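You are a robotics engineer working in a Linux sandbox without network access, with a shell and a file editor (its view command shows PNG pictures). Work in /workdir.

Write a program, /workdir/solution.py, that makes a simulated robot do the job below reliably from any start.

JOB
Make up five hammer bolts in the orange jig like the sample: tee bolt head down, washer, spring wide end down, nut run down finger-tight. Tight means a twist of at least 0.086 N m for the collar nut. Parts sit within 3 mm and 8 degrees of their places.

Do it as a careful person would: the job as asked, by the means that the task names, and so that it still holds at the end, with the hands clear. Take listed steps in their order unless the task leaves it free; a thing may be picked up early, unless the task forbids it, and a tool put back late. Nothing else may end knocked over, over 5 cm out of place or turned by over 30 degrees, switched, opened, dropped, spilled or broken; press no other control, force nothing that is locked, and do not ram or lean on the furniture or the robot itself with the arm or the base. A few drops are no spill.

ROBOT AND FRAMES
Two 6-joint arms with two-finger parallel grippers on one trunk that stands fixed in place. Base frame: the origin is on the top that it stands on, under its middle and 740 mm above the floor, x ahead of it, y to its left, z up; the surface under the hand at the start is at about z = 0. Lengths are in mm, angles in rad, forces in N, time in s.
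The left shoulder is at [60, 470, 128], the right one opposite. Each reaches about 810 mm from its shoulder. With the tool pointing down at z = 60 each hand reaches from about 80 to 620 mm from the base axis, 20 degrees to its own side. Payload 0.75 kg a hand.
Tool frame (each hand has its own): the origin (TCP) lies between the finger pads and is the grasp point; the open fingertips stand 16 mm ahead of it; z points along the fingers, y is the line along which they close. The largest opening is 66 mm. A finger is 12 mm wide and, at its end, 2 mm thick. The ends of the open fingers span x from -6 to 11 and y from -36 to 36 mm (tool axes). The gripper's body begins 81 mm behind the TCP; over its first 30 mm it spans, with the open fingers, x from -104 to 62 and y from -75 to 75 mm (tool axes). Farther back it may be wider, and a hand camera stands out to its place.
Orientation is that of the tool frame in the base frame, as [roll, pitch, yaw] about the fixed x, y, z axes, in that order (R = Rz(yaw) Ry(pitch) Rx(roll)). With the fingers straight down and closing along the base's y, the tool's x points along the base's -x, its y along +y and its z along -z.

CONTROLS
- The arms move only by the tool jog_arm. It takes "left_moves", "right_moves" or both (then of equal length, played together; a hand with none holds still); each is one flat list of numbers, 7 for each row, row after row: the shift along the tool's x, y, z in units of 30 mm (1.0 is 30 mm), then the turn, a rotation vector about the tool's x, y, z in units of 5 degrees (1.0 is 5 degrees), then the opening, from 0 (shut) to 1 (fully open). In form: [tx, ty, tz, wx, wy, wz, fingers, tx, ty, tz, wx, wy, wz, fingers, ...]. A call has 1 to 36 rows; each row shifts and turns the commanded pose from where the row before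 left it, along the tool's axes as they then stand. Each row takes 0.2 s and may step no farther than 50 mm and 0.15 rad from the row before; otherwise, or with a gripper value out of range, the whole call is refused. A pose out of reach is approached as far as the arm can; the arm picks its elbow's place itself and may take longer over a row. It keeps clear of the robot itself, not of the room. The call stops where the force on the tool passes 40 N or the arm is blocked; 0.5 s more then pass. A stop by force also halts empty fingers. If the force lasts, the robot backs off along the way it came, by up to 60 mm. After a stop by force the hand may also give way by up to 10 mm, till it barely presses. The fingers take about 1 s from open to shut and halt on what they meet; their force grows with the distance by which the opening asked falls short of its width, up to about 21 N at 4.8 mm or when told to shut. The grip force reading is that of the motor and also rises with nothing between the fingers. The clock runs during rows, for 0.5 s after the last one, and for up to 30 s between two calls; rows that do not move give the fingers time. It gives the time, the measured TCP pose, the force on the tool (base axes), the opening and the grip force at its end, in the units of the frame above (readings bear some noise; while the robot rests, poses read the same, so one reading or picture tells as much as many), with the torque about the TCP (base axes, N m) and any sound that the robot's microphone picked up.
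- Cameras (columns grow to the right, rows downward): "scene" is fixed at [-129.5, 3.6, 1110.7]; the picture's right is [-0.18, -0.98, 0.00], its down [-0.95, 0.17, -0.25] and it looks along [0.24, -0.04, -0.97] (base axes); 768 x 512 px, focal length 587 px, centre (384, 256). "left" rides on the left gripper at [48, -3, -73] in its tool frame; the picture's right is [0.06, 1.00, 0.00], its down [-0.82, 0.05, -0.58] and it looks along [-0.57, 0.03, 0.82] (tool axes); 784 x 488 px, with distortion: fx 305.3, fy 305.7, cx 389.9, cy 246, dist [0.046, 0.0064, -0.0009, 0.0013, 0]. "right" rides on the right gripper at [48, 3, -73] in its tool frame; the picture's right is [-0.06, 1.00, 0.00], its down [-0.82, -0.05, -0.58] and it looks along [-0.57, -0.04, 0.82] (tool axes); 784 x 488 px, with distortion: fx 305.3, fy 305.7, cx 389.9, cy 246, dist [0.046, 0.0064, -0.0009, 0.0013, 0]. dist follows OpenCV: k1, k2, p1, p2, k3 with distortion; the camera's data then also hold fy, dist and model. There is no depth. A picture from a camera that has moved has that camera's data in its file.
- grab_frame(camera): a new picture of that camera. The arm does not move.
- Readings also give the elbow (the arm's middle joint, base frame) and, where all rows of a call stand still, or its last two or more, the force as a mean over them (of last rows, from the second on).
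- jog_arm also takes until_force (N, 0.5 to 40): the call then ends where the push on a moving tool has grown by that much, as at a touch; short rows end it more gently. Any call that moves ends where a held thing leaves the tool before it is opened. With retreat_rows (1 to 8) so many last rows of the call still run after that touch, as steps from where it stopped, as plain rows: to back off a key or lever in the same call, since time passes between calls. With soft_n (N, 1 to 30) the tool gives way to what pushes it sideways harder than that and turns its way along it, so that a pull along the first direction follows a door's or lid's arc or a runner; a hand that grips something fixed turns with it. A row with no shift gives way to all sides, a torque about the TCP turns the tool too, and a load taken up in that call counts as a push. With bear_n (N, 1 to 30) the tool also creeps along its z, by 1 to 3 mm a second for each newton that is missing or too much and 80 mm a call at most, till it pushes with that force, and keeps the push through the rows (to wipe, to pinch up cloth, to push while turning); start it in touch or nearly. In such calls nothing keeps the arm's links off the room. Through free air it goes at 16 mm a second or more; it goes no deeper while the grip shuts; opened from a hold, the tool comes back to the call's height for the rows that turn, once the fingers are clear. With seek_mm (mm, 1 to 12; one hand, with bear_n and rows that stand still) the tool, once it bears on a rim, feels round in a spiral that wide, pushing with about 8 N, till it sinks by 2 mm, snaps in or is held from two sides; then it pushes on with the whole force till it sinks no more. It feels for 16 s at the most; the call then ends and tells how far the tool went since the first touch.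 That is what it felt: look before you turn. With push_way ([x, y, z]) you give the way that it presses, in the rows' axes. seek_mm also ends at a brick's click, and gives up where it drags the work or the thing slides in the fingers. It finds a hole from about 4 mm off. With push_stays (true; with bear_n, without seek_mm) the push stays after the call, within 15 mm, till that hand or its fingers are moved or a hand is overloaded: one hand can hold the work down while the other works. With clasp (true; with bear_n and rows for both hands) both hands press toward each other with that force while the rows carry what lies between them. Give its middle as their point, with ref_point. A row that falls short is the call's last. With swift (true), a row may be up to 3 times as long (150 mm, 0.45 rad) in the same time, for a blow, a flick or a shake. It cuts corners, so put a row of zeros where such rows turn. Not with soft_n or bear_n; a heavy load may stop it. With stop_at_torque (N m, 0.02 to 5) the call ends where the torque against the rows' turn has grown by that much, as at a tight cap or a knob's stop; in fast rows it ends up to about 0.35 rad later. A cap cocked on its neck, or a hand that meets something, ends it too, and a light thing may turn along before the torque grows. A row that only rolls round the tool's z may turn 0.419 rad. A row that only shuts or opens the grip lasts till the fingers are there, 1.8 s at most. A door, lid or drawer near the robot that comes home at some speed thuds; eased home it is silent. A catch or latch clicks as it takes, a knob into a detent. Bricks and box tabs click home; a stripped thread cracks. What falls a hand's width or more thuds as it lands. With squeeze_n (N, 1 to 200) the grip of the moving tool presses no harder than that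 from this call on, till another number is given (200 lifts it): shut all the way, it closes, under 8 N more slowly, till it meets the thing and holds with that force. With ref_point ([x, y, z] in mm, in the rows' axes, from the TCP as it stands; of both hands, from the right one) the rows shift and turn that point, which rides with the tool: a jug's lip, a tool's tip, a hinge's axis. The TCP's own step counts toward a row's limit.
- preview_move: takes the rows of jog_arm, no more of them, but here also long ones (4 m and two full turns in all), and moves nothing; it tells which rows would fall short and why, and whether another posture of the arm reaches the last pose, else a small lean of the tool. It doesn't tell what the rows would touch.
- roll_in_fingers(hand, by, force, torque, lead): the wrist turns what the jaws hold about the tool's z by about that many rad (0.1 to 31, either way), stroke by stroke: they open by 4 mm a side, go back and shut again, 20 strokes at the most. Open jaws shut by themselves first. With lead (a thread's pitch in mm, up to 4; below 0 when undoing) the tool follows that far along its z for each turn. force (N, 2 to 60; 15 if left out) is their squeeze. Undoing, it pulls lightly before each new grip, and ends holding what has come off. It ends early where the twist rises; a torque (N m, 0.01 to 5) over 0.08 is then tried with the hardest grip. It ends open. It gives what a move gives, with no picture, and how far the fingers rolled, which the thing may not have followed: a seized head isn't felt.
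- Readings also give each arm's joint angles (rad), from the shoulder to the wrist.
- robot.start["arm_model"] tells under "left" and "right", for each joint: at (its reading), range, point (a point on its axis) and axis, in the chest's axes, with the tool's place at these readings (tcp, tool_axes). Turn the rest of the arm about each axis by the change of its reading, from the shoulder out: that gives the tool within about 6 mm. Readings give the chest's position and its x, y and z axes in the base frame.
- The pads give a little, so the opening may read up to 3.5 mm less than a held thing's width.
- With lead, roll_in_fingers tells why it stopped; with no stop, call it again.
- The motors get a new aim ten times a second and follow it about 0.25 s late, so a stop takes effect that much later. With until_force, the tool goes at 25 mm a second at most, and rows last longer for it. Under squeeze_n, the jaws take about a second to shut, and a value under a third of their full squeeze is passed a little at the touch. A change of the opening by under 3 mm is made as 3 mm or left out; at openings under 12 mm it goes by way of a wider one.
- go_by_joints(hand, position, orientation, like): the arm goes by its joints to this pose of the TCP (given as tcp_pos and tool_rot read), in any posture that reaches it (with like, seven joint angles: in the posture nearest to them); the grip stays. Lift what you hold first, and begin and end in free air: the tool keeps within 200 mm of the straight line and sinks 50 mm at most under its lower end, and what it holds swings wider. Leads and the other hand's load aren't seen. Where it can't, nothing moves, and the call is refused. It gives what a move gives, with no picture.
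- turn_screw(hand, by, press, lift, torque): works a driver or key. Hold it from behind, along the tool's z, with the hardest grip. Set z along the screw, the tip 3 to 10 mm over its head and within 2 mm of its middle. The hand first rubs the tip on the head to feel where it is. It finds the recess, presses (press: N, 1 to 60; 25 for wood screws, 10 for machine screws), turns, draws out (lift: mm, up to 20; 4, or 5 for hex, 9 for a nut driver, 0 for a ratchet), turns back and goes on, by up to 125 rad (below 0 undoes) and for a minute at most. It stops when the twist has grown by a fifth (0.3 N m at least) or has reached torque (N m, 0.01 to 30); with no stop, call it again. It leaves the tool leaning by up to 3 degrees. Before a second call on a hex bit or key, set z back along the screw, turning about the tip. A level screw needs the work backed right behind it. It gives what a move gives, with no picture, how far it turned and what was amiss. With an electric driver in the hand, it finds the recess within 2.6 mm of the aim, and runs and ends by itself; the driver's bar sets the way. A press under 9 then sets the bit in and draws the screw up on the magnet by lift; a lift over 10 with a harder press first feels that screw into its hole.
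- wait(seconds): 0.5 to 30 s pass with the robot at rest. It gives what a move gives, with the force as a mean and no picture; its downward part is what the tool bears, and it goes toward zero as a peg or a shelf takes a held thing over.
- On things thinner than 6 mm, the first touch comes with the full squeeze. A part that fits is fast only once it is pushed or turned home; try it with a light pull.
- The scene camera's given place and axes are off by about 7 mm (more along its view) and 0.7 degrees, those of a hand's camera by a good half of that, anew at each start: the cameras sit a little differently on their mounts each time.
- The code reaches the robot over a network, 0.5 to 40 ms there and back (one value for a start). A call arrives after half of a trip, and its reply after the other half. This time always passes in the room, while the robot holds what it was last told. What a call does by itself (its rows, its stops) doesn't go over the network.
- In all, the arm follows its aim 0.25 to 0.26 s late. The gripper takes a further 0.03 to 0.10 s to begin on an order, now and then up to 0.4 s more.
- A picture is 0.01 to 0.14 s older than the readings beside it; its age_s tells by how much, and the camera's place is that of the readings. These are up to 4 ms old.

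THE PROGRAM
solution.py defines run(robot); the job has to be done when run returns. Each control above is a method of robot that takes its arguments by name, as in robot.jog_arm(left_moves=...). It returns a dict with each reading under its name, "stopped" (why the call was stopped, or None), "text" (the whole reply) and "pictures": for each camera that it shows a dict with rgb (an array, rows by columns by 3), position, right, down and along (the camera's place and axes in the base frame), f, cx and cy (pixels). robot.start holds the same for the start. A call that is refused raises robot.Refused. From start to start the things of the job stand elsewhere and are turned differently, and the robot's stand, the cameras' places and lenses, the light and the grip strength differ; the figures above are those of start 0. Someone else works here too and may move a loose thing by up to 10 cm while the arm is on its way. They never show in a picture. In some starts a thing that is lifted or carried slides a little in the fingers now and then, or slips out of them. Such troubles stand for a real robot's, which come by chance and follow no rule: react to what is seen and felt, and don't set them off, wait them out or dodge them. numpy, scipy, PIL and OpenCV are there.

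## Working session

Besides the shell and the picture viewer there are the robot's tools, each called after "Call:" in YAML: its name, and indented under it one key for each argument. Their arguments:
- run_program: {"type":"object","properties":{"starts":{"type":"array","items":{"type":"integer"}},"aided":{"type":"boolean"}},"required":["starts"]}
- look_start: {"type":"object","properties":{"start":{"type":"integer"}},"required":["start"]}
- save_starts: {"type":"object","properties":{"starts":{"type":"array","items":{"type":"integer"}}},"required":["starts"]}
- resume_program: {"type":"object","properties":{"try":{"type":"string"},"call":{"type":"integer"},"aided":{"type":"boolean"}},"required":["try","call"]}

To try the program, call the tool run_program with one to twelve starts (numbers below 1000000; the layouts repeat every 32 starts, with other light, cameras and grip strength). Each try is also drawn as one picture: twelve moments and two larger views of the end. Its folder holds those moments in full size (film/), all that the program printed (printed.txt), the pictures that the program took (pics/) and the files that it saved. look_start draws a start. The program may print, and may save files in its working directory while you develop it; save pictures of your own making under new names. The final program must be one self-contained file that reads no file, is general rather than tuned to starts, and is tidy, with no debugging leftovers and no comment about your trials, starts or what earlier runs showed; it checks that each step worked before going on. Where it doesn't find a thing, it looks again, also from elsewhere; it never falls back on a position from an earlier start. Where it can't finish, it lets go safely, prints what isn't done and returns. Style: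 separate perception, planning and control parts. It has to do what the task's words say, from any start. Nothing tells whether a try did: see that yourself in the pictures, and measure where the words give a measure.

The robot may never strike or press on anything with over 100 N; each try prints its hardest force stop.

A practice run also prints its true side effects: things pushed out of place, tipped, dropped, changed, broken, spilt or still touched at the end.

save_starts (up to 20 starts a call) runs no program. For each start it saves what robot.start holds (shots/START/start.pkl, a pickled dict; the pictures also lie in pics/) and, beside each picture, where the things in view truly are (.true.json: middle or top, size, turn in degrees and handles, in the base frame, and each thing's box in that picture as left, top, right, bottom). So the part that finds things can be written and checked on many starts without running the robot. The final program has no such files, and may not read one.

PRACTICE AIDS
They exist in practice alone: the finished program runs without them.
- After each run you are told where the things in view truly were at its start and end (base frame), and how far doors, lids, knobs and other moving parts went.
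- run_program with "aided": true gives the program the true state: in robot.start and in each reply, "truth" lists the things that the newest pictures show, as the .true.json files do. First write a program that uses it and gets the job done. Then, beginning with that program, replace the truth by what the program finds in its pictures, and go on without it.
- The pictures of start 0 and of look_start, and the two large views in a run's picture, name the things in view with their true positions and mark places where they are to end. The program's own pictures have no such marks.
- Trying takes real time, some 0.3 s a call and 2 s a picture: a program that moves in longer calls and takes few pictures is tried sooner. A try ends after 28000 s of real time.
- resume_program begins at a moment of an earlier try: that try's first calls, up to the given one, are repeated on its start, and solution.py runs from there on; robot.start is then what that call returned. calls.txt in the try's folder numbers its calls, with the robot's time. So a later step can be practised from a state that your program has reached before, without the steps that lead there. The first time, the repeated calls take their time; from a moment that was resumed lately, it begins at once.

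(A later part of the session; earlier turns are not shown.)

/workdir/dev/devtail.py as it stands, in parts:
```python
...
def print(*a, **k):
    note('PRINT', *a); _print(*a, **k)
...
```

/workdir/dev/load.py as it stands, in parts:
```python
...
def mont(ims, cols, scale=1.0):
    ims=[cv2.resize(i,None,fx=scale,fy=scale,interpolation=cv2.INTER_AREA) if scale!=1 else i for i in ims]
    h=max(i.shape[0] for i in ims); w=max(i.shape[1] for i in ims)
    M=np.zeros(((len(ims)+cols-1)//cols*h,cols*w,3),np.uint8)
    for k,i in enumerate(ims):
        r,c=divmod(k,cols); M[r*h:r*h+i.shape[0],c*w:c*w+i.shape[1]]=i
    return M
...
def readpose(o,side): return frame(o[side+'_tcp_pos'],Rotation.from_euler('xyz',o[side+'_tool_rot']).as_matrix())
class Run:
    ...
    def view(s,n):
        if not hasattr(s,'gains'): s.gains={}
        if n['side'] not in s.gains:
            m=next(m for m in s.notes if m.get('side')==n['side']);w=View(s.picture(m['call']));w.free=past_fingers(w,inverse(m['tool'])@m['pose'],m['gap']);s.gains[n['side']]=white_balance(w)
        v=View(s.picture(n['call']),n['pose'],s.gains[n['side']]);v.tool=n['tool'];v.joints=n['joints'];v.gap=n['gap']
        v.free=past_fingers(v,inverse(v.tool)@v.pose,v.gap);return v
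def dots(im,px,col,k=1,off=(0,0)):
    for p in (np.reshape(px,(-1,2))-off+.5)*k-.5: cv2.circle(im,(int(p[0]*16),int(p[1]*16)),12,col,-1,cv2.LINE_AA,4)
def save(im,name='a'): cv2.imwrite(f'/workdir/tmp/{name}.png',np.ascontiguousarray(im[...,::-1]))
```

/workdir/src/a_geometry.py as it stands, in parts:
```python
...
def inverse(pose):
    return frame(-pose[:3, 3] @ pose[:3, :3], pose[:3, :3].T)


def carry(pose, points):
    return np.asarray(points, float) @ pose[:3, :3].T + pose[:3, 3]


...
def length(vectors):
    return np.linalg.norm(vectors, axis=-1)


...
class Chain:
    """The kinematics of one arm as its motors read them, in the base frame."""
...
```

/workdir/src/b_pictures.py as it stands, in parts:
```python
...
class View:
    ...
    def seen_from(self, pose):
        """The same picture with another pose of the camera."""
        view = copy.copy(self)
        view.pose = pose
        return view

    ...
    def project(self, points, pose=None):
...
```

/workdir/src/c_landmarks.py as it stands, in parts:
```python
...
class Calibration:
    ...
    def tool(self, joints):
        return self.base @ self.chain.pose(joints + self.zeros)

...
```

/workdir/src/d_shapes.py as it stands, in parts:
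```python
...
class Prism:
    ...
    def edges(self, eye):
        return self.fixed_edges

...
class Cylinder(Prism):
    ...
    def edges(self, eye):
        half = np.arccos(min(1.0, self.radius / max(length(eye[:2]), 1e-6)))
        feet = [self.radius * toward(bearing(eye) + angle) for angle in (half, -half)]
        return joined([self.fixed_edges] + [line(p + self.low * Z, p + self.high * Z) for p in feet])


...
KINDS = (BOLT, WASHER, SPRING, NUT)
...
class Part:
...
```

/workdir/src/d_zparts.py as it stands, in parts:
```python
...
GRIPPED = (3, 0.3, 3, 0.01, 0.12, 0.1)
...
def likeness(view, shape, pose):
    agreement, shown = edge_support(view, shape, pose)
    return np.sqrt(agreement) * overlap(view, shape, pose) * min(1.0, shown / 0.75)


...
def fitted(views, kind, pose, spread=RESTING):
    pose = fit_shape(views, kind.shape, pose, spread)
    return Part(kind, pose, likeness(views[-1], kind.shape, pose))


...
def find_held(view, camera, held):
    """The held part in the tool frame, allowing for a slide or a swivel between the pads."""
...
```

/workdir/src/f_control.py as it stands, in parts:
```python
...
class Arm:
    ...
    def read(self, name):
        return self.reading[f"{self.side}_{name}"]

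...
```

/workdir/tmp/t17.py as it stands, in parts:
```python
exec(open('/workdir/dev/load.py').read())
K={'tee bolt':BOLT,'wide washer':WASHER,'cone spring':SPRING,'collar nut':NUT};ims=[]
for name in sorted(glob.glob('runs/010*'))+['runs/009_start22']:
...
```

```bash
cd /workdir && cat >> dev/load.py <<'EOF'
KN={k.name:k for k in KINDS}
def asPart(p): return p and Part(KN[p[0]],p[1],p[2])
def armstate(n): return n['state']['arms'][n['side']=='right']
def offset(R):
    w=np.array([t['centre'] for t in R.start['truth'] if t['name']=='wide washer' and abs(t['centre'][2]-20)<1]);return np.array([40,245,0])-w.min(0)*[1,1,0]
def truth_of(R,n,kind,p):
    T=[t for t in n['truth'] or [] if kind.name in t['name']]
    if T:
        t=min(T,key=lambda t:length(t['centre']+offset(R)-p));c=t['centre']+offset(R)
        if length(c-p)<25: return c,t['yaw'],t['tilt']
def overlay(v,parts,half=90,k=2,cols=((255,0,0),(0,0,255),(255,255,0))):
    c=np.clip(v.project(parts[0].middle).astype(int)-half,0,v.size-2*half)
    im=cv2.resize(v.rgb[c[1]:c[1]+2*half,c[0]:c[0]+2*half],None,fx=k,fy=k,interpolation=cv2.INTER_CUBIC)
    for p,col in zip(parts,cols): dots(im,v.project(carry(p.pose,p.kind.shape.edges(carry(inverse(p.pose),v.eye))[0])),col,k,c)
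    return im
EOF
cat > tmp/t19.py <<'EOF'
exec(open('/workdir/dev/load.py').read())
ims=[]
for nm in sys.argv[2:]:
  R=Run(nm)
  for n in R.notes:
    h=asPart(armstate(n)['held'])
    if n['tag'] in('over','aside') and h.kind.name==sys.argv[1]:
        v=R.view(n);seat=inverse(v.tool)@v.pose;w=v.seen_from(seat);still=fitted([w],h.kind,h.pose,GRIPPED);f=find_held(v,seat,h)
        t=truth_of(R,n,h.kind,carry(v.tool,h.middle))
        print(nm[4:],n['call'],'prior',round(likeness(w,h.kind.shape,h.pose),2),'still',round(still.score,2),(still.middle-h.middle).round(1),'found',round(f.score,2),(f.middle-h.middle).round(1),'true',t and ((carry(inverse(v.tool),t[0])-h.middle).round(1),t[2]))
        ims.append(overlay(w,[h,f]))
save(mont(ims[:8],4,.9))
EOF
python3 tmp/t19.py bolt 014_start0 014_start1 014_start3
```

```text
start0 88 prior 0.3 still 0.41 [-1.8  0.5  2.9] found 0.46 [-3.4  0.3  4.8] true (array([ 1.9,  0.9, -2.9]), 2)
start0 115 prior 0.43 still 0.47 [-1.4  0.1  2.5] found 0.59 [-6.8  0.4 11.1] true (array([ 0.6, -0.5, -1.5]), 0)
start0 143 prior 0.36 still 0.41 [-0.8  0.3  1.8] found 0.47 [-4.8  0.1  8.6] true (array([-0. , -0.5, -1.5]), 1)
start0 170 prior 0.49 still 0.57 [-2.1  0.   4.8] found 0.66 [-4.9  0.3  7.8] true (array([ 0.1, -0.2,  0.1]), 2)
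start1 92 prior 0.46 still 0.56 [-1.1  0.7  1.9] found 0.56 [-1.1  0.7  1.9] true (array([ 1.4,  0.3, -1.2]), 0)
start1 119 prior 0.45 still 0.51 [-1.1  0.6  2. ] found 0.51 [-1.1  0.6  2. ] true (array([ 1.2, -0.9, -0.9]), 1)
start1 150 prior 0.38 still 0.46 [-0.8  0.4  1.2] found 0.53 [0.8 0.8 0.6] true (array([-0.6, -0.4, -0.9]), 3)
start1 173 prior 0.49 still 0.53 [-0.4  0.6  1.1] found 0.53 [-0.4  0.6  1.1] true (array([ 0.8, -0. , -0.9]), 0)
start1 202 prior 0.4 still 0.47 [-2.1  0.4  4.1] found 0.47 [-2.1  0.4  4.1] true (array([ 0.3, -1. ,  0.6]), 0)
start1 223 prior 0.5 still 0.51 [-0.6  0.1  0.3] found 0.62 [-5.7  0.2  6.4] true (array([-0.2,  1.1, -0.7]), 1)
start3 92 prior 0.48 still 0.53 [-1.2  0.2  2.6] found 0.53 [-1.2  0.2  2.6] true (array([ 0.8, -0.5, -1.3]), 1)
start3 111 prior 0.41 still 0.43 [-0.8  0.4  2. ] found 0.54 [1.3 0.3 7.7] true (array([ 1.1, -0.9, -0.8]), 2)
start3 134 prior 0.4 still 0.43 [-1.5  0.5  2.8] found 0.57 [0.7 0.1 9.2] true (array([ 0.8, -0.8, -1.3]), 2)
start3 138 prior 0.56 still 0.58 [ 0.8 -0.2 -2. ] found 0.58 [ 0.8 -0.2 -2. ] true (array([-0.9, -0.9, -9.3]), 17)
start3 157 prior 0.37 still 0.44 [-1.8  0.4  2.6] found 0.52 [0.6 0.2 6.8] true (array([ 0.9, -0.8, -1.3]), 0)
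start3 161 prior 0.5 still 0.53 [ 0.4 -0.2 -1. ] found 0.53 [ 0.4 -0.2 -1. ] true (array([-0.3, -0.7, -6.6]), 15)
start3 182 prior 0.36 still 0.4 [-1.7  0.4  3.1] found 0.4 [-1.7  0.4  3.1] true (array([ 1.1, -0.5, -1.3]), 0)
start3 208 prior 0.5 still 0.51 [-0.5  0.6  1.5] found 0.51 [-0.5  0.6  1.5] true (array([ 1.4,  0.5, -0.9]), 0)
start3 238 prior 0.36 still 0.43 [-2.9  0.2  5.2] found 0.43 [-2.9  0.2  5.2] true (array([ 0.4, -0.6,  0.5]), 0)
start3 259 prior 0.36 still 0.44 [-0.5 -0.7  0.7] found 0.44 [-0.5 -0.7  0.7] true (array([ 2.1,  0.1, -1.6]), 1)
```

View /workdir/tmp/a.png

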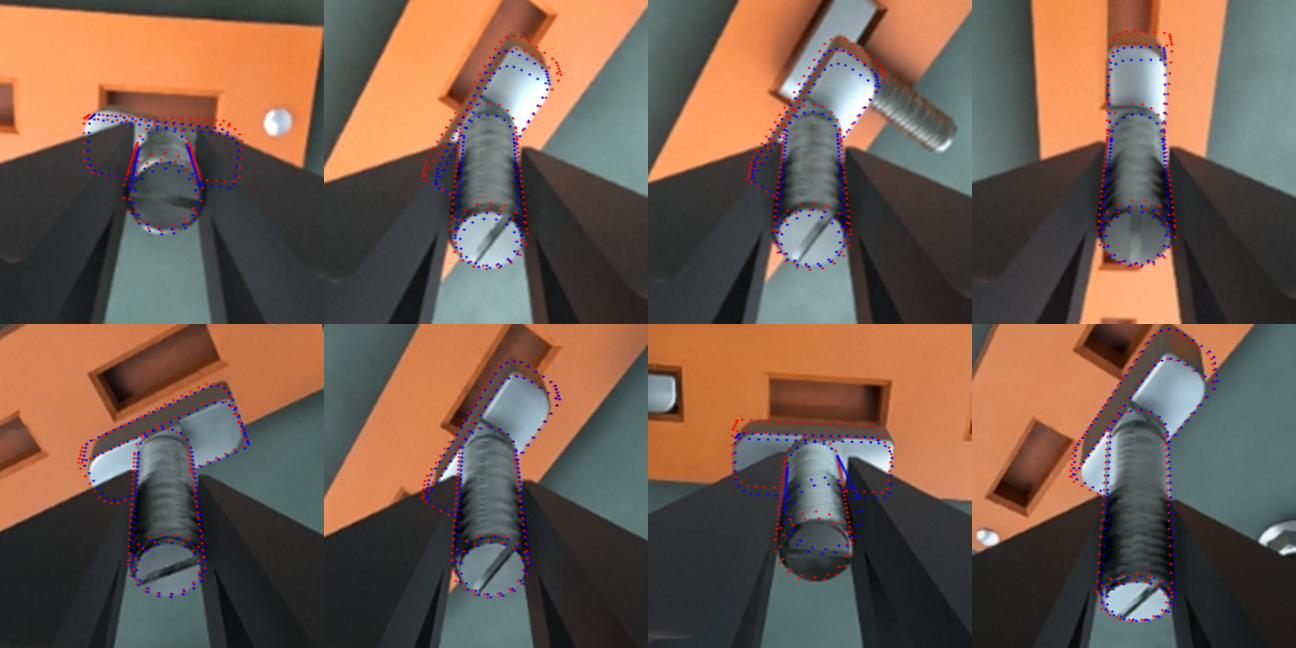

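```bash
cd /workdir && grep -v -E "^[0-9]+ (low|entry|loose)" runs/014_start3/notes.txt | cut -c1-150 | sed -n '1,200p' | awk '{printf "%s | ", $0; if (NR%4==0) print ""}'; echo; for k in washer spring nut; do python3 tmp/t19.py $k 014_start3 014_start1 | cut -c6- | sed 's/array//'; done
```

```text
80 DIRECT bolt left [-260.6 153.8 26.4] 4 0.00 | 92 held 0.53 [-0.6 -0.1 2.6 0.7 1.4 -0.4] | 97 down [0.2 -0.9 0.9] | 99 seated 0.62 [-0.1 -1.8 -1.1] 0.62 | 
100 DIRECT bolt left [-94.0 305.7 32.3] 3 0.00 | 111 held 0.55 [-5.1 0.7 6.7 -1.3 -14.2 4.2] | 119 down [1.0 0.1 0.6] | 121 seated 0.73 [1.2 -0.6 1.0] 0.78 | 
122 DIRECT bolt left [-95.6 245.1 31.9] 2 0.00 | 134 held 0.58 [-6.4 1.0 8.0 -2.1 -15.9 1.4] | 134 PRINT Setback: a pose is beyond the left arm's reach. | 138 held 0.58 [0.9 0.5 -2.0 -1.3 0.2 -0.6] | 
145 DIRECT bolt left [-180.6 32.0 26.2] 2 0.00 | 157 held 0.53 [-5.9 0.5 5.9 -1.1 -14.4 2.9] | 157 PRINT Setback: a pose is beyond the left arm's reach. | 161 held 0.53 [0.4 0.6 -1.0 -1.6 -0.0 -1.1] | 
167 DIRECT bolt left [-179.2 29.5 26.2] 2 0.00 | 182 held 0.40 [-0.8 0.3 3.1 0.3 1.9 1.5] | 192 down [0.4 -0.3 3.7] | 194 seated 0.57 [0.6 -1.4 -1.2] 0.79 | 
195 DIRECT bolt left [-35.1 335.2 32.0] 1 16.00 | 208 held 0.50 [-0.0 0.4 1.4 0.1 1.1 -0.7] | 221 down [0.0 0.6 3.8] | 223 seated 0.53 [1.1 -1.4 -0.5] 0.89 | 
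224 RELAY bolt left [-87.5 431.6 25.9] [-180.3 22.2 50.5] 8.00 | 238 held 0.43 [-1.8 -0.0 5.3 0.4 2.5 -0.3] | 243 DIRECT bolt right [-179.6 24.1 25.5] 0 0.00 | 259 held 0.44 [0.1 -0.2 0.6 -1.1 1.3 3.6] | 
268 down [0.5 0.2 0.5] | 270 seated 0.55 [0.8 0.1 0.5] 1.01 | 271 DIRECT washer left [39.5 304.8 19.3] 4 0.00 | 283 held 0.71 [-0.7 0.2 1.1 -0.1 -0.5 -0.1] | 
288 down [0.5 -0.5 0.3] | 290 seated 0.74 [0.8 -0.5 -0.9] 3.09 | 291 DIRECT washer left [39.3 245.0 20.2] 3 0.00 | 302 held 0.72 [-0.8 0.2 1.2 -0.3 -0.1 -0.4] | 
307 down [-0.1 -0.5 1.0] | 309 seated 0.83 [0.9 -1.6 -1.9] 0.56 | 318 seated 0.80 [0.2 0.2 -1.7] 0.68 | 319 DIRECT washer left [39.5 364.8 19.1] 2 0.00 | 
331 held 0.71 [-0.8 0.3 1.5 -0.1 -0.9 -0.3] | 343 down [-0.0 0.2 0.6] | 345 seated 0.78 [0.6 -0.9 -1.6] 2.97 | 346 DIRECT washer left [99.9 334.8 18.2] 1 16.00 | 
358 held 0.70 [-1.2 0.3 1.9 -0.0 0.7 0.5] | 372 down [0.3 -0.9 3.0] | 374 seated 0.67 [1.9 -2.6 -1.4] 0.95 | 384 seated 0.69 [0.5 0.2 -1.4] 0.79 | 
385 RELAY washer left [99.8 274.7 18.7] [-180.0 23.1 16.6] 0.00 | 396 held 0.78 [-0.7 0.3 1.5 -0.4 -0.4 0.1] | 402 DIRECT washer right [-179.5 25.2 2.0] 0 0.00 | 414 held 0.68 [-0.1 -0.5 -0.0 0.0 -0.0 0.1] | 
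420 down [0.2 0.4 0.8] | 422 seated 0.76 [0.3 0.5 -1.0] 2.14 | 423 DIRECT spring right [-100.7 -176.5 12.0] 0 0.00 | 432 held 0.34 [-0.5 -0.1 1.1 -0.1 -0.4 3.7] | 
438 down [-0.1 -0.3 0.2] | 440 seated 0.48 [-0.7 -2.6 -0.0] 0.69 | 454 seated 0.43 [-0.2 -1.2 1.6] 0.74 | 455 DIRECT spring right [-116.5 -256.0 12.8] 1 0.00 | 
465 held 0.37 [-0.1 -0.2 0.1 0.1 -0.5 0.7] | 472 down [0.3 0.2 0.9] | 474 seated 0.46 [0.3 0.2 0.1] 1.15 | 475 DIRECT spring right [-29.6 -324.6 12.4] 2 0.00 | 
488 held 0.33 [0.0 -0.1 -0.1 0.1 0.9 -1.4] | 499 down [-0.5 -0.4 -0.5] | 501 seated 0.44 [-1.8 -2.6 0.4] 1.18 | 516 seated 0.36 [0.6 2.4 0.1] 0.97 | 
524 seated 0.38 [1.4 0.3 -0.8] 1.43 | 525 RELAY spring right [-187.8 -303.4 11.9] [-180.0 32.2 20.6] 25.00 | 536 held 0.61 [1.8 -0.3 -2.9 -0.1 -0.1 0.1] | 546 DIRECT spring left [-179.2 24.8 12.1] 4 0.00 | 
554 PRINT Setback: the spring has gone from between the fingers. | 582 DIRECT spring left [-226.5 107.2 12.1] 4 0.00 | 594 held 0.35 [-0.8 0.3 0.4 -0.9 -1.6 -2.8] | 597 down [0.3 -0.5 0.9] | 
599 seated 0.48 [-0.7 1.1 0.3] 1.34 | 600 DIRECT spring right [21.4 -405.6 12.0] 3 0.00 | 614 held 0.45 [-0.0 -0.3 -0.1 0.7 -0.7 6.9] | 614 PRINT Setback: a pose is beyond the right arm's reach. | 
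614 PRINT calls 614 cpu 131 wall 620 | 
3 283 prior 0.66 still 0.71 [-0.7  0.2  1.1] found 0.71 [-0.7  0.2  1.1] true (([ 0.6, -0.4,  0.6]), 0)
3 302 prior 0.66 still 0.72 [-0.8  0.2  1.2] found 0.72 [-0.8  0.2  1.2] true (([0.7, 0. , 0.3]), 1)
3 331 prior 0.67 still 0.71 [-0.7  0.2  1.4] found 0.71 [-0.7  0.2  1.4] true (([ 1.1,  0. , -0.1]), 0)
3 358 prior 0.6 still 0.7 [-1.2  0.3  1.9] found 0.7 [-1.2  0.3  1.9] true (([0.2, 0.3, 0.2]), 0)
3 396 prior 0.75 still 0.78 [-0.7  0.3  1.5] found 0.78 [-0.7  0.3  1.5] true (([-0.2, -0.4,  1.2]), 1)
3 414 prior 0.64 still 0.68 [-0.1 -0.5  0. ] found 0.68 [-0.1 -0.5  0. ] true (([ 1.1,  0.6, -0.8]), 0)
1 250 prior 0.64 still 0.72 [-0.8  0.4  0.9] found 0.72 [-0.8  0.4  0.9] true (([ 1. , -0.3, -0. ]), 1)
1 268 prior 0.66 still 0.73 [-0.5  0.3  1.5] found 0.73 [-0.5  0.3  1.5] true (([ 0.9, -0.7,  0.6]), 1)
1 302 prior 0.65 still 0.71 [-0.9  0.3  1.4] found 0.71 [-0.9  0.3  1.4] true (([ 0.3, -0.4, -0.3]), 0)
1 327 prior 0.64 still 0.7 [-1.2  0.2  2. ] found 0.7 [-1.2  0.2  2. ] true (([-0.1,  0.2,  0.2]), 0)
1 341 prior 0.69 still 0.79 [-0.1  0.1 -0. ] found 0.79 [-0.1  0.1 -0. ] true (([ 1.1,  0. , -0.7]), 6)
1 359 prior 0.6 still 0.66 [-1.   0.1  1.4] found 0.66 [-1.   0.1  1.4] true (([ 1.1, -0.2, -0.1]), 1)
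1 379 prior 0.39 still 0.54 [ 0.  -0.2 -1. ] found 0.79 [-0.5  0.2 -1.8] true (([-0.1, -0.3, -2.3]), 15)
1 397 prior 0.65 still 0.69 [-0.7  0.2  1.1] found 0.69 [-0.7  0.2  1.1] true (([ 0.1, -0.5, -0.4]), 0)
1 417 prior 0.43 still 0.54 [-0.9  0.2  1.6] found 0.82 [-0.7  0.1  0.4] true (([ 1. , -0.3, -1. ]), 15)
1 433 prior 0.64 still 0.67 [0.1 0.1 0.9] found 0.67 [0.1 0.1 0.9] true (([ 1. ,  0.1, -0.8]), 1)
1 481 prior 0.63 still 0.73 [-1.1  0.3  1.6] found 0.73 [-1.1  0.3  1.6] true (([0.2, 0.2, 0.5]), 1)
1 542 prior 0.56 still 0.64 [-0.2  0.2  1. ] found 0.64 [-0.2  0.2  1. ] true (([ 1.1,  0.4, -0.2]), 1)
1 552 prior 0.01 still 0.07 [ 0.6 -0.4 -0.6] found 0.07 [ 0.6 -0.4 -0.6] true None
3 432 prior 0.36 still 0.34 [-0.4 -0.1  1.1] found 0.34 [-0.4 -0.1  1.1] true (([ 1.3,  1. , -1.1]), 2)
3 465 prior 0.37 still 0.37 [-0.1 -0.2  0.2] found 0.37 [-0.1 -0.2  0.2] true (([ 1.2,  0.4, -1.7]), 2)
3 488 prior 0.32 still 0.33 [-0.2 -0.1 -0.1] found 0.33 [-0.2 -0.1 -0.1] true (([ 0.8,  0.3, -0.9]), 3)
3 536 prior 0.5 still 0.55 [-0.  -0.2  0.1] found 0.61 [ 1.9 -0.3 -2.9] true (([ 1.4,  0.5, -1. ]), 0)
3 594 prior 0.33 still 0.35 [-0.5  0.1  0.5] found 0.35 [-0.5  0.1  0.5] true (([ 0.1, -0.8, -0.8]), 2)
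3 614 prior 0.45 still 0.45 [ 0.1 -0.  -0.1] found 0.45 [ 0.1 -0.  -0.1] true (([ 0.6, -0.6, -0.5]), 1)
1 621 prior 0.31 still 0.31 [-0.3  0.   0.3] found 0.31 [-0.3  0.   0.3] true (([ 0.2,  0.3, -1. ]), 1)
1 637 prior 0.37 still 0.38 [ 0.3 -0.  -0.7] found 0.38 [ 0.3 -0.  -0.7] true (([ 1.4,  1. , -1.4]), 2)
1 694 prior 0.34 still 0.37 [-0.6  0.1  0.5] found 0.37 [-0.6  0.1  0.5] true (([ 0.2, -0.1, -0.8]), 1)
1 775 prior 0.3 still 0.32 [-0.9  0.   1.2] found 0.32 [-0.9  0.   1.2] true None
```

```bash
cd /workdir && python3 - <<'EOF'
exec(open('/workdir/dev/load.py').read())
R=Run('014_start0');ch=Chain(R.start['arm_model']['left'],R.start['chest position'])
print(ch.points, ch.tool[:3,3], ch.home)
for i in range(185,192):
    n,k,o=R.log[i];P=readpose(o,'left');w=carry(P,-200*Z)-ch.shoulder
    print(i+1,n,len(k.get('left_moves',[]))//7,o['left_joint angles'],o['left_tcp_pos'],round(length(w),1),[l for l in o['text'].split('\n') if not l.startswith(('left_','right_','chest','clock','truth'))])
for nm in ('014_start0','014_start1','014_start3'):
  R=Run(nm)
  for side in('left','right'):
    ch=Chain(R.start['arm_model'][side],R.start['chest position'])
    L=[(round(length(carry(readpose(o,side),-200*Z)-ch.shoulder),1),o[side+'_joint angles'][3]) for n,k,o in R.log if 'clock' in o]
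    print(nm,side,sorted(set(L))[-4:])
EOF
grep -v -E "^[0-9]+ (low|entry|loose)" runs/014_start1/notes.txt | cut -c1-150 | sed -n '20,200p' | awk '{printf "%s | ", $0; if (NR%4==0) print ""}'
```

```text
[[ 60.1 469.8  79.9]
 [ 60.1 469.8 127.9]
 [111.3 409.6 423.4]
 [240.3 257.8 441. ]
 [304.8 181.9 449.8]
 [304.1 182.7 345.1]] [303.5 183.4 250.1] [0.87 0.07 1.42 0.   1.67 0.86]
186 jog_arm 2 [0.391, -0.148, 0.0, 2.384, 0.375, 0.916, -1.382] [273.7, 319.1, 57.4] 277.8 ["left joints allow a turn about the tool's z of: [1.571, -4.363]"]
187 jog_arm 10 [0.386, -0.286, 0.0, 2.243, 0.314, 1.185, -1.283] [274.0, 321.5, 128.5] 315.6 ["left joints allow a turn about the tool's z of: [1.745, -4.189]"]
188 jog_arm 36 [1.084, 0.846, 0.0, 0.628, 0.12, 1.51, -0.454] [317.0, -66.2, 115.5] 591.8 ["left joints allow a turn about the tool's z of: [2.618, -3.491]"]
189 jog_arm 2 [1.084, 0.848, 0.0, 0.625, 0.122, 1.51, -0.452] [317.2, -66.7, 115.1] 591.8 ["left joints allow a turn about the tool's z of: [2.618, -3.491]"]
190 go_by_joints 0 [1.084, 0.85, 0.0, 0.621, 0.122, 1.51, -0.452] [317.1, -67.0, 115.4] 592.1 []
191 jog_arm 3 [1.082, 0.85, 0.0, 0.623, 0.117, 1.508, -0.454] [319.0, -66.2, 114.3] 592.0 ["left joints allow a turn about the tool's z of: [2.443, -3.491]"]
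192 go_by_joints 0 [1.082, 0.85, 0.0, 0.621, 0.115, 1.51, -0.454] [319.3, -66.2, 115.5] 592.3 []
014_start0 left [(np.float64(592.0), 0.623), (np.float64(592.1), 0.621), (np.float64(592.3), 0.621), (np.float64(592.4), 0.621)]
014_start0 right [(np.float64(531.3), 1.201), (np.float64(542.5), 1.121), (np.float64(560.1), 0.979), (np.float64(568.0), 0.909)]
014_start1 left [(np.float64(585.6), 0.716), (np.float64(586.1), 0.71), (np.float64(588.2), 0.681), (np.float64(592.0), 0.625)]
014_start1 right [(np.float64(568.9), 0.901), (np.float64(569.2), 0.897), (np.float64(570.2), 0.888), (np.float64(572.3), 0.869)]
014_start3 left [(np.float64(589.7), 0.658), (np.float64(589.8), 0.658), (np.float64(596.4), 0.555), (np.float64(596.5), 0.552)]
014_start3 right [(np.float64(572.8), 0.86), (np.float64(585.5), 0.714), (np.float64(586.2), 0.709), (np.float64(596.9), 0.538)]
223 held 0.62 [-5.8 0.6 6.4 -0.8 -0.3 -0.2] | 235 down [0.3 1.3 2.4] | 237 seated 0.57 [-0.6 3.5 1.8] 1.16 | 238 DIRECT washer left [39.2 304.8 19.4] 4 0.00 | 
250 held 0.72 [-0.8 0.3 0.9 0.1 -0.8 -0.1] | 255 down [-0.5 0.1 -0.8] | 257 seated 0.86 [0.2 -0.8 -1.8] 0.81 | 258 DIRECT washer left [39.4 244.8 19.4] 3 0.00 | 
268 held 0.73 [-0.5 0.2 1.5 0.1 -0.4 0.1] | 277 down [0.0 0.4 -0.4] | 279 seated 0.81 [1.5 -1.1 -2.0] 2.88 | 290 seated 0.84 [-0.5 -0.2 -1.7] 1.04 | 
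291 DIRECT washer left [39.2 364.9 19.2] 2 0.00 | 302 held 0.71 [-1.0 0.3 1.4 -0.2 -1.5 0.1] | 313 down [2.5 -0.5 3.9] | 315 seated 0.11 [2.6 -1.0 0.7] 1.92 | 
315 PRINT Setback: the washer is not seen in its seat. | 317 DIRECT washer left [99.1 334.9 19.5] 2 0.00 | 327 held 0.70 [-1.3 0.2 2.0 -0.4 -1.7 -0.0] | 337 down [2.0 -1.1 8.0] | 
337 PRINT Setback: the washer does not go down. | 341 held 0.79 [0.1 0.1 -0.0 -0.2 4.1 -0.1] | 347 DIRECT washer left [-100.9 76.3 1.9] 2 0.00 | 359 held 0.66 [-1.0 0.1 1.4 0.2 -0.6 0.6] | 
373 down [1.5 -0.9 6.3] | 373 PRINT Setback: the washer does not go down. | 379 held 0.79 [-0.0 0.1 -1.9 1.8 15.0 -9.7] | 385 DIRECT washer left [-101.0 74.5 1.6] 2 0.00 | 
397 held 0.69 [-0.7 0.2 1.1 -0.2 -0.0 -0.4] | 411 down [1.4 -1.3 6.7] | 411 PRINT Setback: the washer does not go down. | 417 held 0.82 [-0.3 0.2 0.4 -0.4 13.9 2.9] | 
422 DIRECT washer left [-101.9 77.8 1.9] 2 0.00 | 433 held 0.67 [0.0 0.1 0.9 -0.1 0.5 -0.1] | 441 down [0.5 -1.1 3.9] | 443 seated 0.41 [1.7 -4.9 1.2] 3.34 | 
455 seated 0.40 [1.4 0.7 1.8] 3.73 | 469 seated 0.43 [-0.9 0.5 2.1] 6.36 | 470 DIRECT washer left [99.2 274.9 19.2] 1 16.00 | 481 held 0.73 [-1.1 0.3 1.6 0.0 1.3 -1.4] | 
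491 down [1.1 -1.1 1.9] | 493 seated 0.71 [2.0 0.6 -1.6] 0.52 | 501 seated 0.72 [-0.0 -0.4 -1.3] 0.69 | 528 DIRECT washer right [18.2 -18.0 26.4] 0 8.00 | 
542 held 0.64 [-0.1 0.2 1.0 0.1 3.4 0.8] | 544 !! stopped in row 11 (right hand): the held thing left the tool; the commanded pose is now the measured one | 548 down [2.5 2.8 9.0] stopped in row 11 (right hand): the held thing left the tool; the commanded pose is now the measured one | 548 PRINT Setback: the washer does not go down. | 
552 held 0.07 [0.6 -0.4 -0.6 -0.0 2.0 -0.3] | 588 DIRECT washer right [-60.6 -123.1 2.0] 0 0.00 | 598 !! stopped in row 3 (right hand): the force on the tool passed its limit at 40 N (the readings are from after the stop); the commanded pose is now | 602 !! stopped in row 3 (right hand): the force on the tool passed its limit at 40 N (the readings are from after the stop); the commanded pose is now | 
603 PRINT Setback: the fingers did not close on the washer. | 606 DIRECT spring right [-150.9 -192.6 12.2] 1 0.00 | 621 held 0.31 [-0.2 -0.1 0.3 0.4 0.0 -0.5] | 624 down [-0.1 -0.3 -0.7] | 
626 seated 0.36 [0.0 -0.6 0.3] 0.56 | 627 DIRECT spring right [-158.3 -273.7 12.0] 2 8.00 | 637 held 0.37 [0.5 0.1 -0.7 0.1 0.9 -3.3] | 651 down [0.5 0.6 4.9] | 
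653 seated 0.32 [3.4 -0.3 1.0] 1.55 | 668 seated 0.29 [-0.2 -3.4 0.8] 1.20 | 683 seated 0.08 [0.7 -6.5 -0.0] 1.07 | 683 PRINT Setback: the spring is not seen in its seat. | 
685 DIRECT spring right [-69.1 -265.6 12.3] 2 0.00 | 694 held 0.36 [-0.4 0.2 0.6 -0.4 1.2 4.6] | 702 !! stopped in row 11 (right hand): the held thing left the tool; the commanded pose is now the measured one | 702 PRINT Setback: a spring slipped out of the fingers. | 
705 DIRECT spring right [26.8 -221.4 12.2] 2 0.00 | 715 PRINT Setback: the spring has gone from between the fingers. | 717 DIRECT spring right [-116.8 -388.7 12.0] 2 8.00 | 734 PRINT Setback: the fingers did not close on the spring. | 
741 PRINT Setback: the right arm was stopped on its way. | 747 PRINT Setback: the right arm was stopped on its way. | 749 DIRECT nut right [17.5 -282.9 6.4] 1 0.00 | 754 PRINT Setback: the right arm was stopped on its way. | 
756 DIRECT nut right [17.5 -282.9 6.4] 1 0.00 | 760 PRINT Setback: the right arm was stopped on its way. | 762 DIRECT nut right [17.5 -282.9 6.4] 1 0.00 | 775 held 0.32 [-1.1 0.0 1.2 0.2 -1.8 -0.4] | 
778 held 0.31 [-0.4 -0.1 0.6 0.2 -0.2 0.2] | 778 pressed [-0.3 0.4 -0.9] [-0.8 0.2 59.9] | 779 stroke 5.22 0.02 0.00 81.18 | 781 nut 5.22 0.53 [0.5 0.4 60.6] 61.35 0.70 False | 
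790 stroke 5.22 0.07 0.00 82.60 | 792 nut 10.44 0.57 [0.2 -0.4 59.2] 59.89 0.84 False | 801 stroke 5.22 -0.00 0.00 82.31 | 803 nut 15.67 0.59 [0.3 0.2 57.6] 58.44 1.82 False | 
809 stroke 5.23 0.02 0.00 79.36 | 811 nut 20.89 0.59 [0.1 0.3 56.2] 56.98 1.32 False | 820 stroke 5.22 0.04 0.00 77.26 | 822 nut 26.12 0.59 [0.2 0.1 54.6] 55.53 0.88 False | 
825 stroke 5.23 -0.01 0.00 78.31 | 827 nut 31.34 0.59 [0.4 0.1 53.4] 54.07 0.79 False | 832 stroke 5.23 -0.01 0.00 74.12 | 834 nut 36.57 0.55 [0.3 -0.3 52.2] 52.61 0.51 False | 
840 stroke 1.27 -0.12 0.10 73.68 stopped in row 10 (right hand): the torque grew by the amount asked; the commanded pose is now the measured one | 841 step 1.30 -0.03 0.00 | 842 step 1.35 0.02 0.00 | 843 step 1.38 0.28 0.00 | 
845 nut 37.96 0.45 [0.4 -0.3 52.2] 52.60 0.52 True | 847 PRINT [1, 4, 2, 2, 2] | 847 PRINT calls 847 cpu 154 wall 790 | 
```

```bash
cd /workdir && ls && wc -l src/*.py && cat build.py
```

```text
build.py
dev
pics
runs
shots
solution.py
src
start0
tmp
  135 src/a_geometry.py
  183 src/b_pictures.py
  206 src/c_landmarks.py
  191 src/d_shapes.py
   83 src/d_tfixtures.py
  183 src/d_zparts.py
  164 src/e_planning.py
  166 src/e_zmoves.py
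  161 src/f_control.py
  141 src/g_bench.py
  175 src/h_handling.py
  113 src/i_job.py
 1901 total
"""build.py [final | experiment.py]"""
import sys,glob
s=''.join(open(f).read() for f in sorted(glob.glob('/workdir/src/*.py')))
a=sys.argv[1:] 
if a!=['final']:
    for f in a: s+='\n\n'+open(f).read()
    s+=open('/workdir/dev/devtail.py').read()
compile(s,'solution.py','exec')
open('/workdir/solution.py','w').write(s)
```

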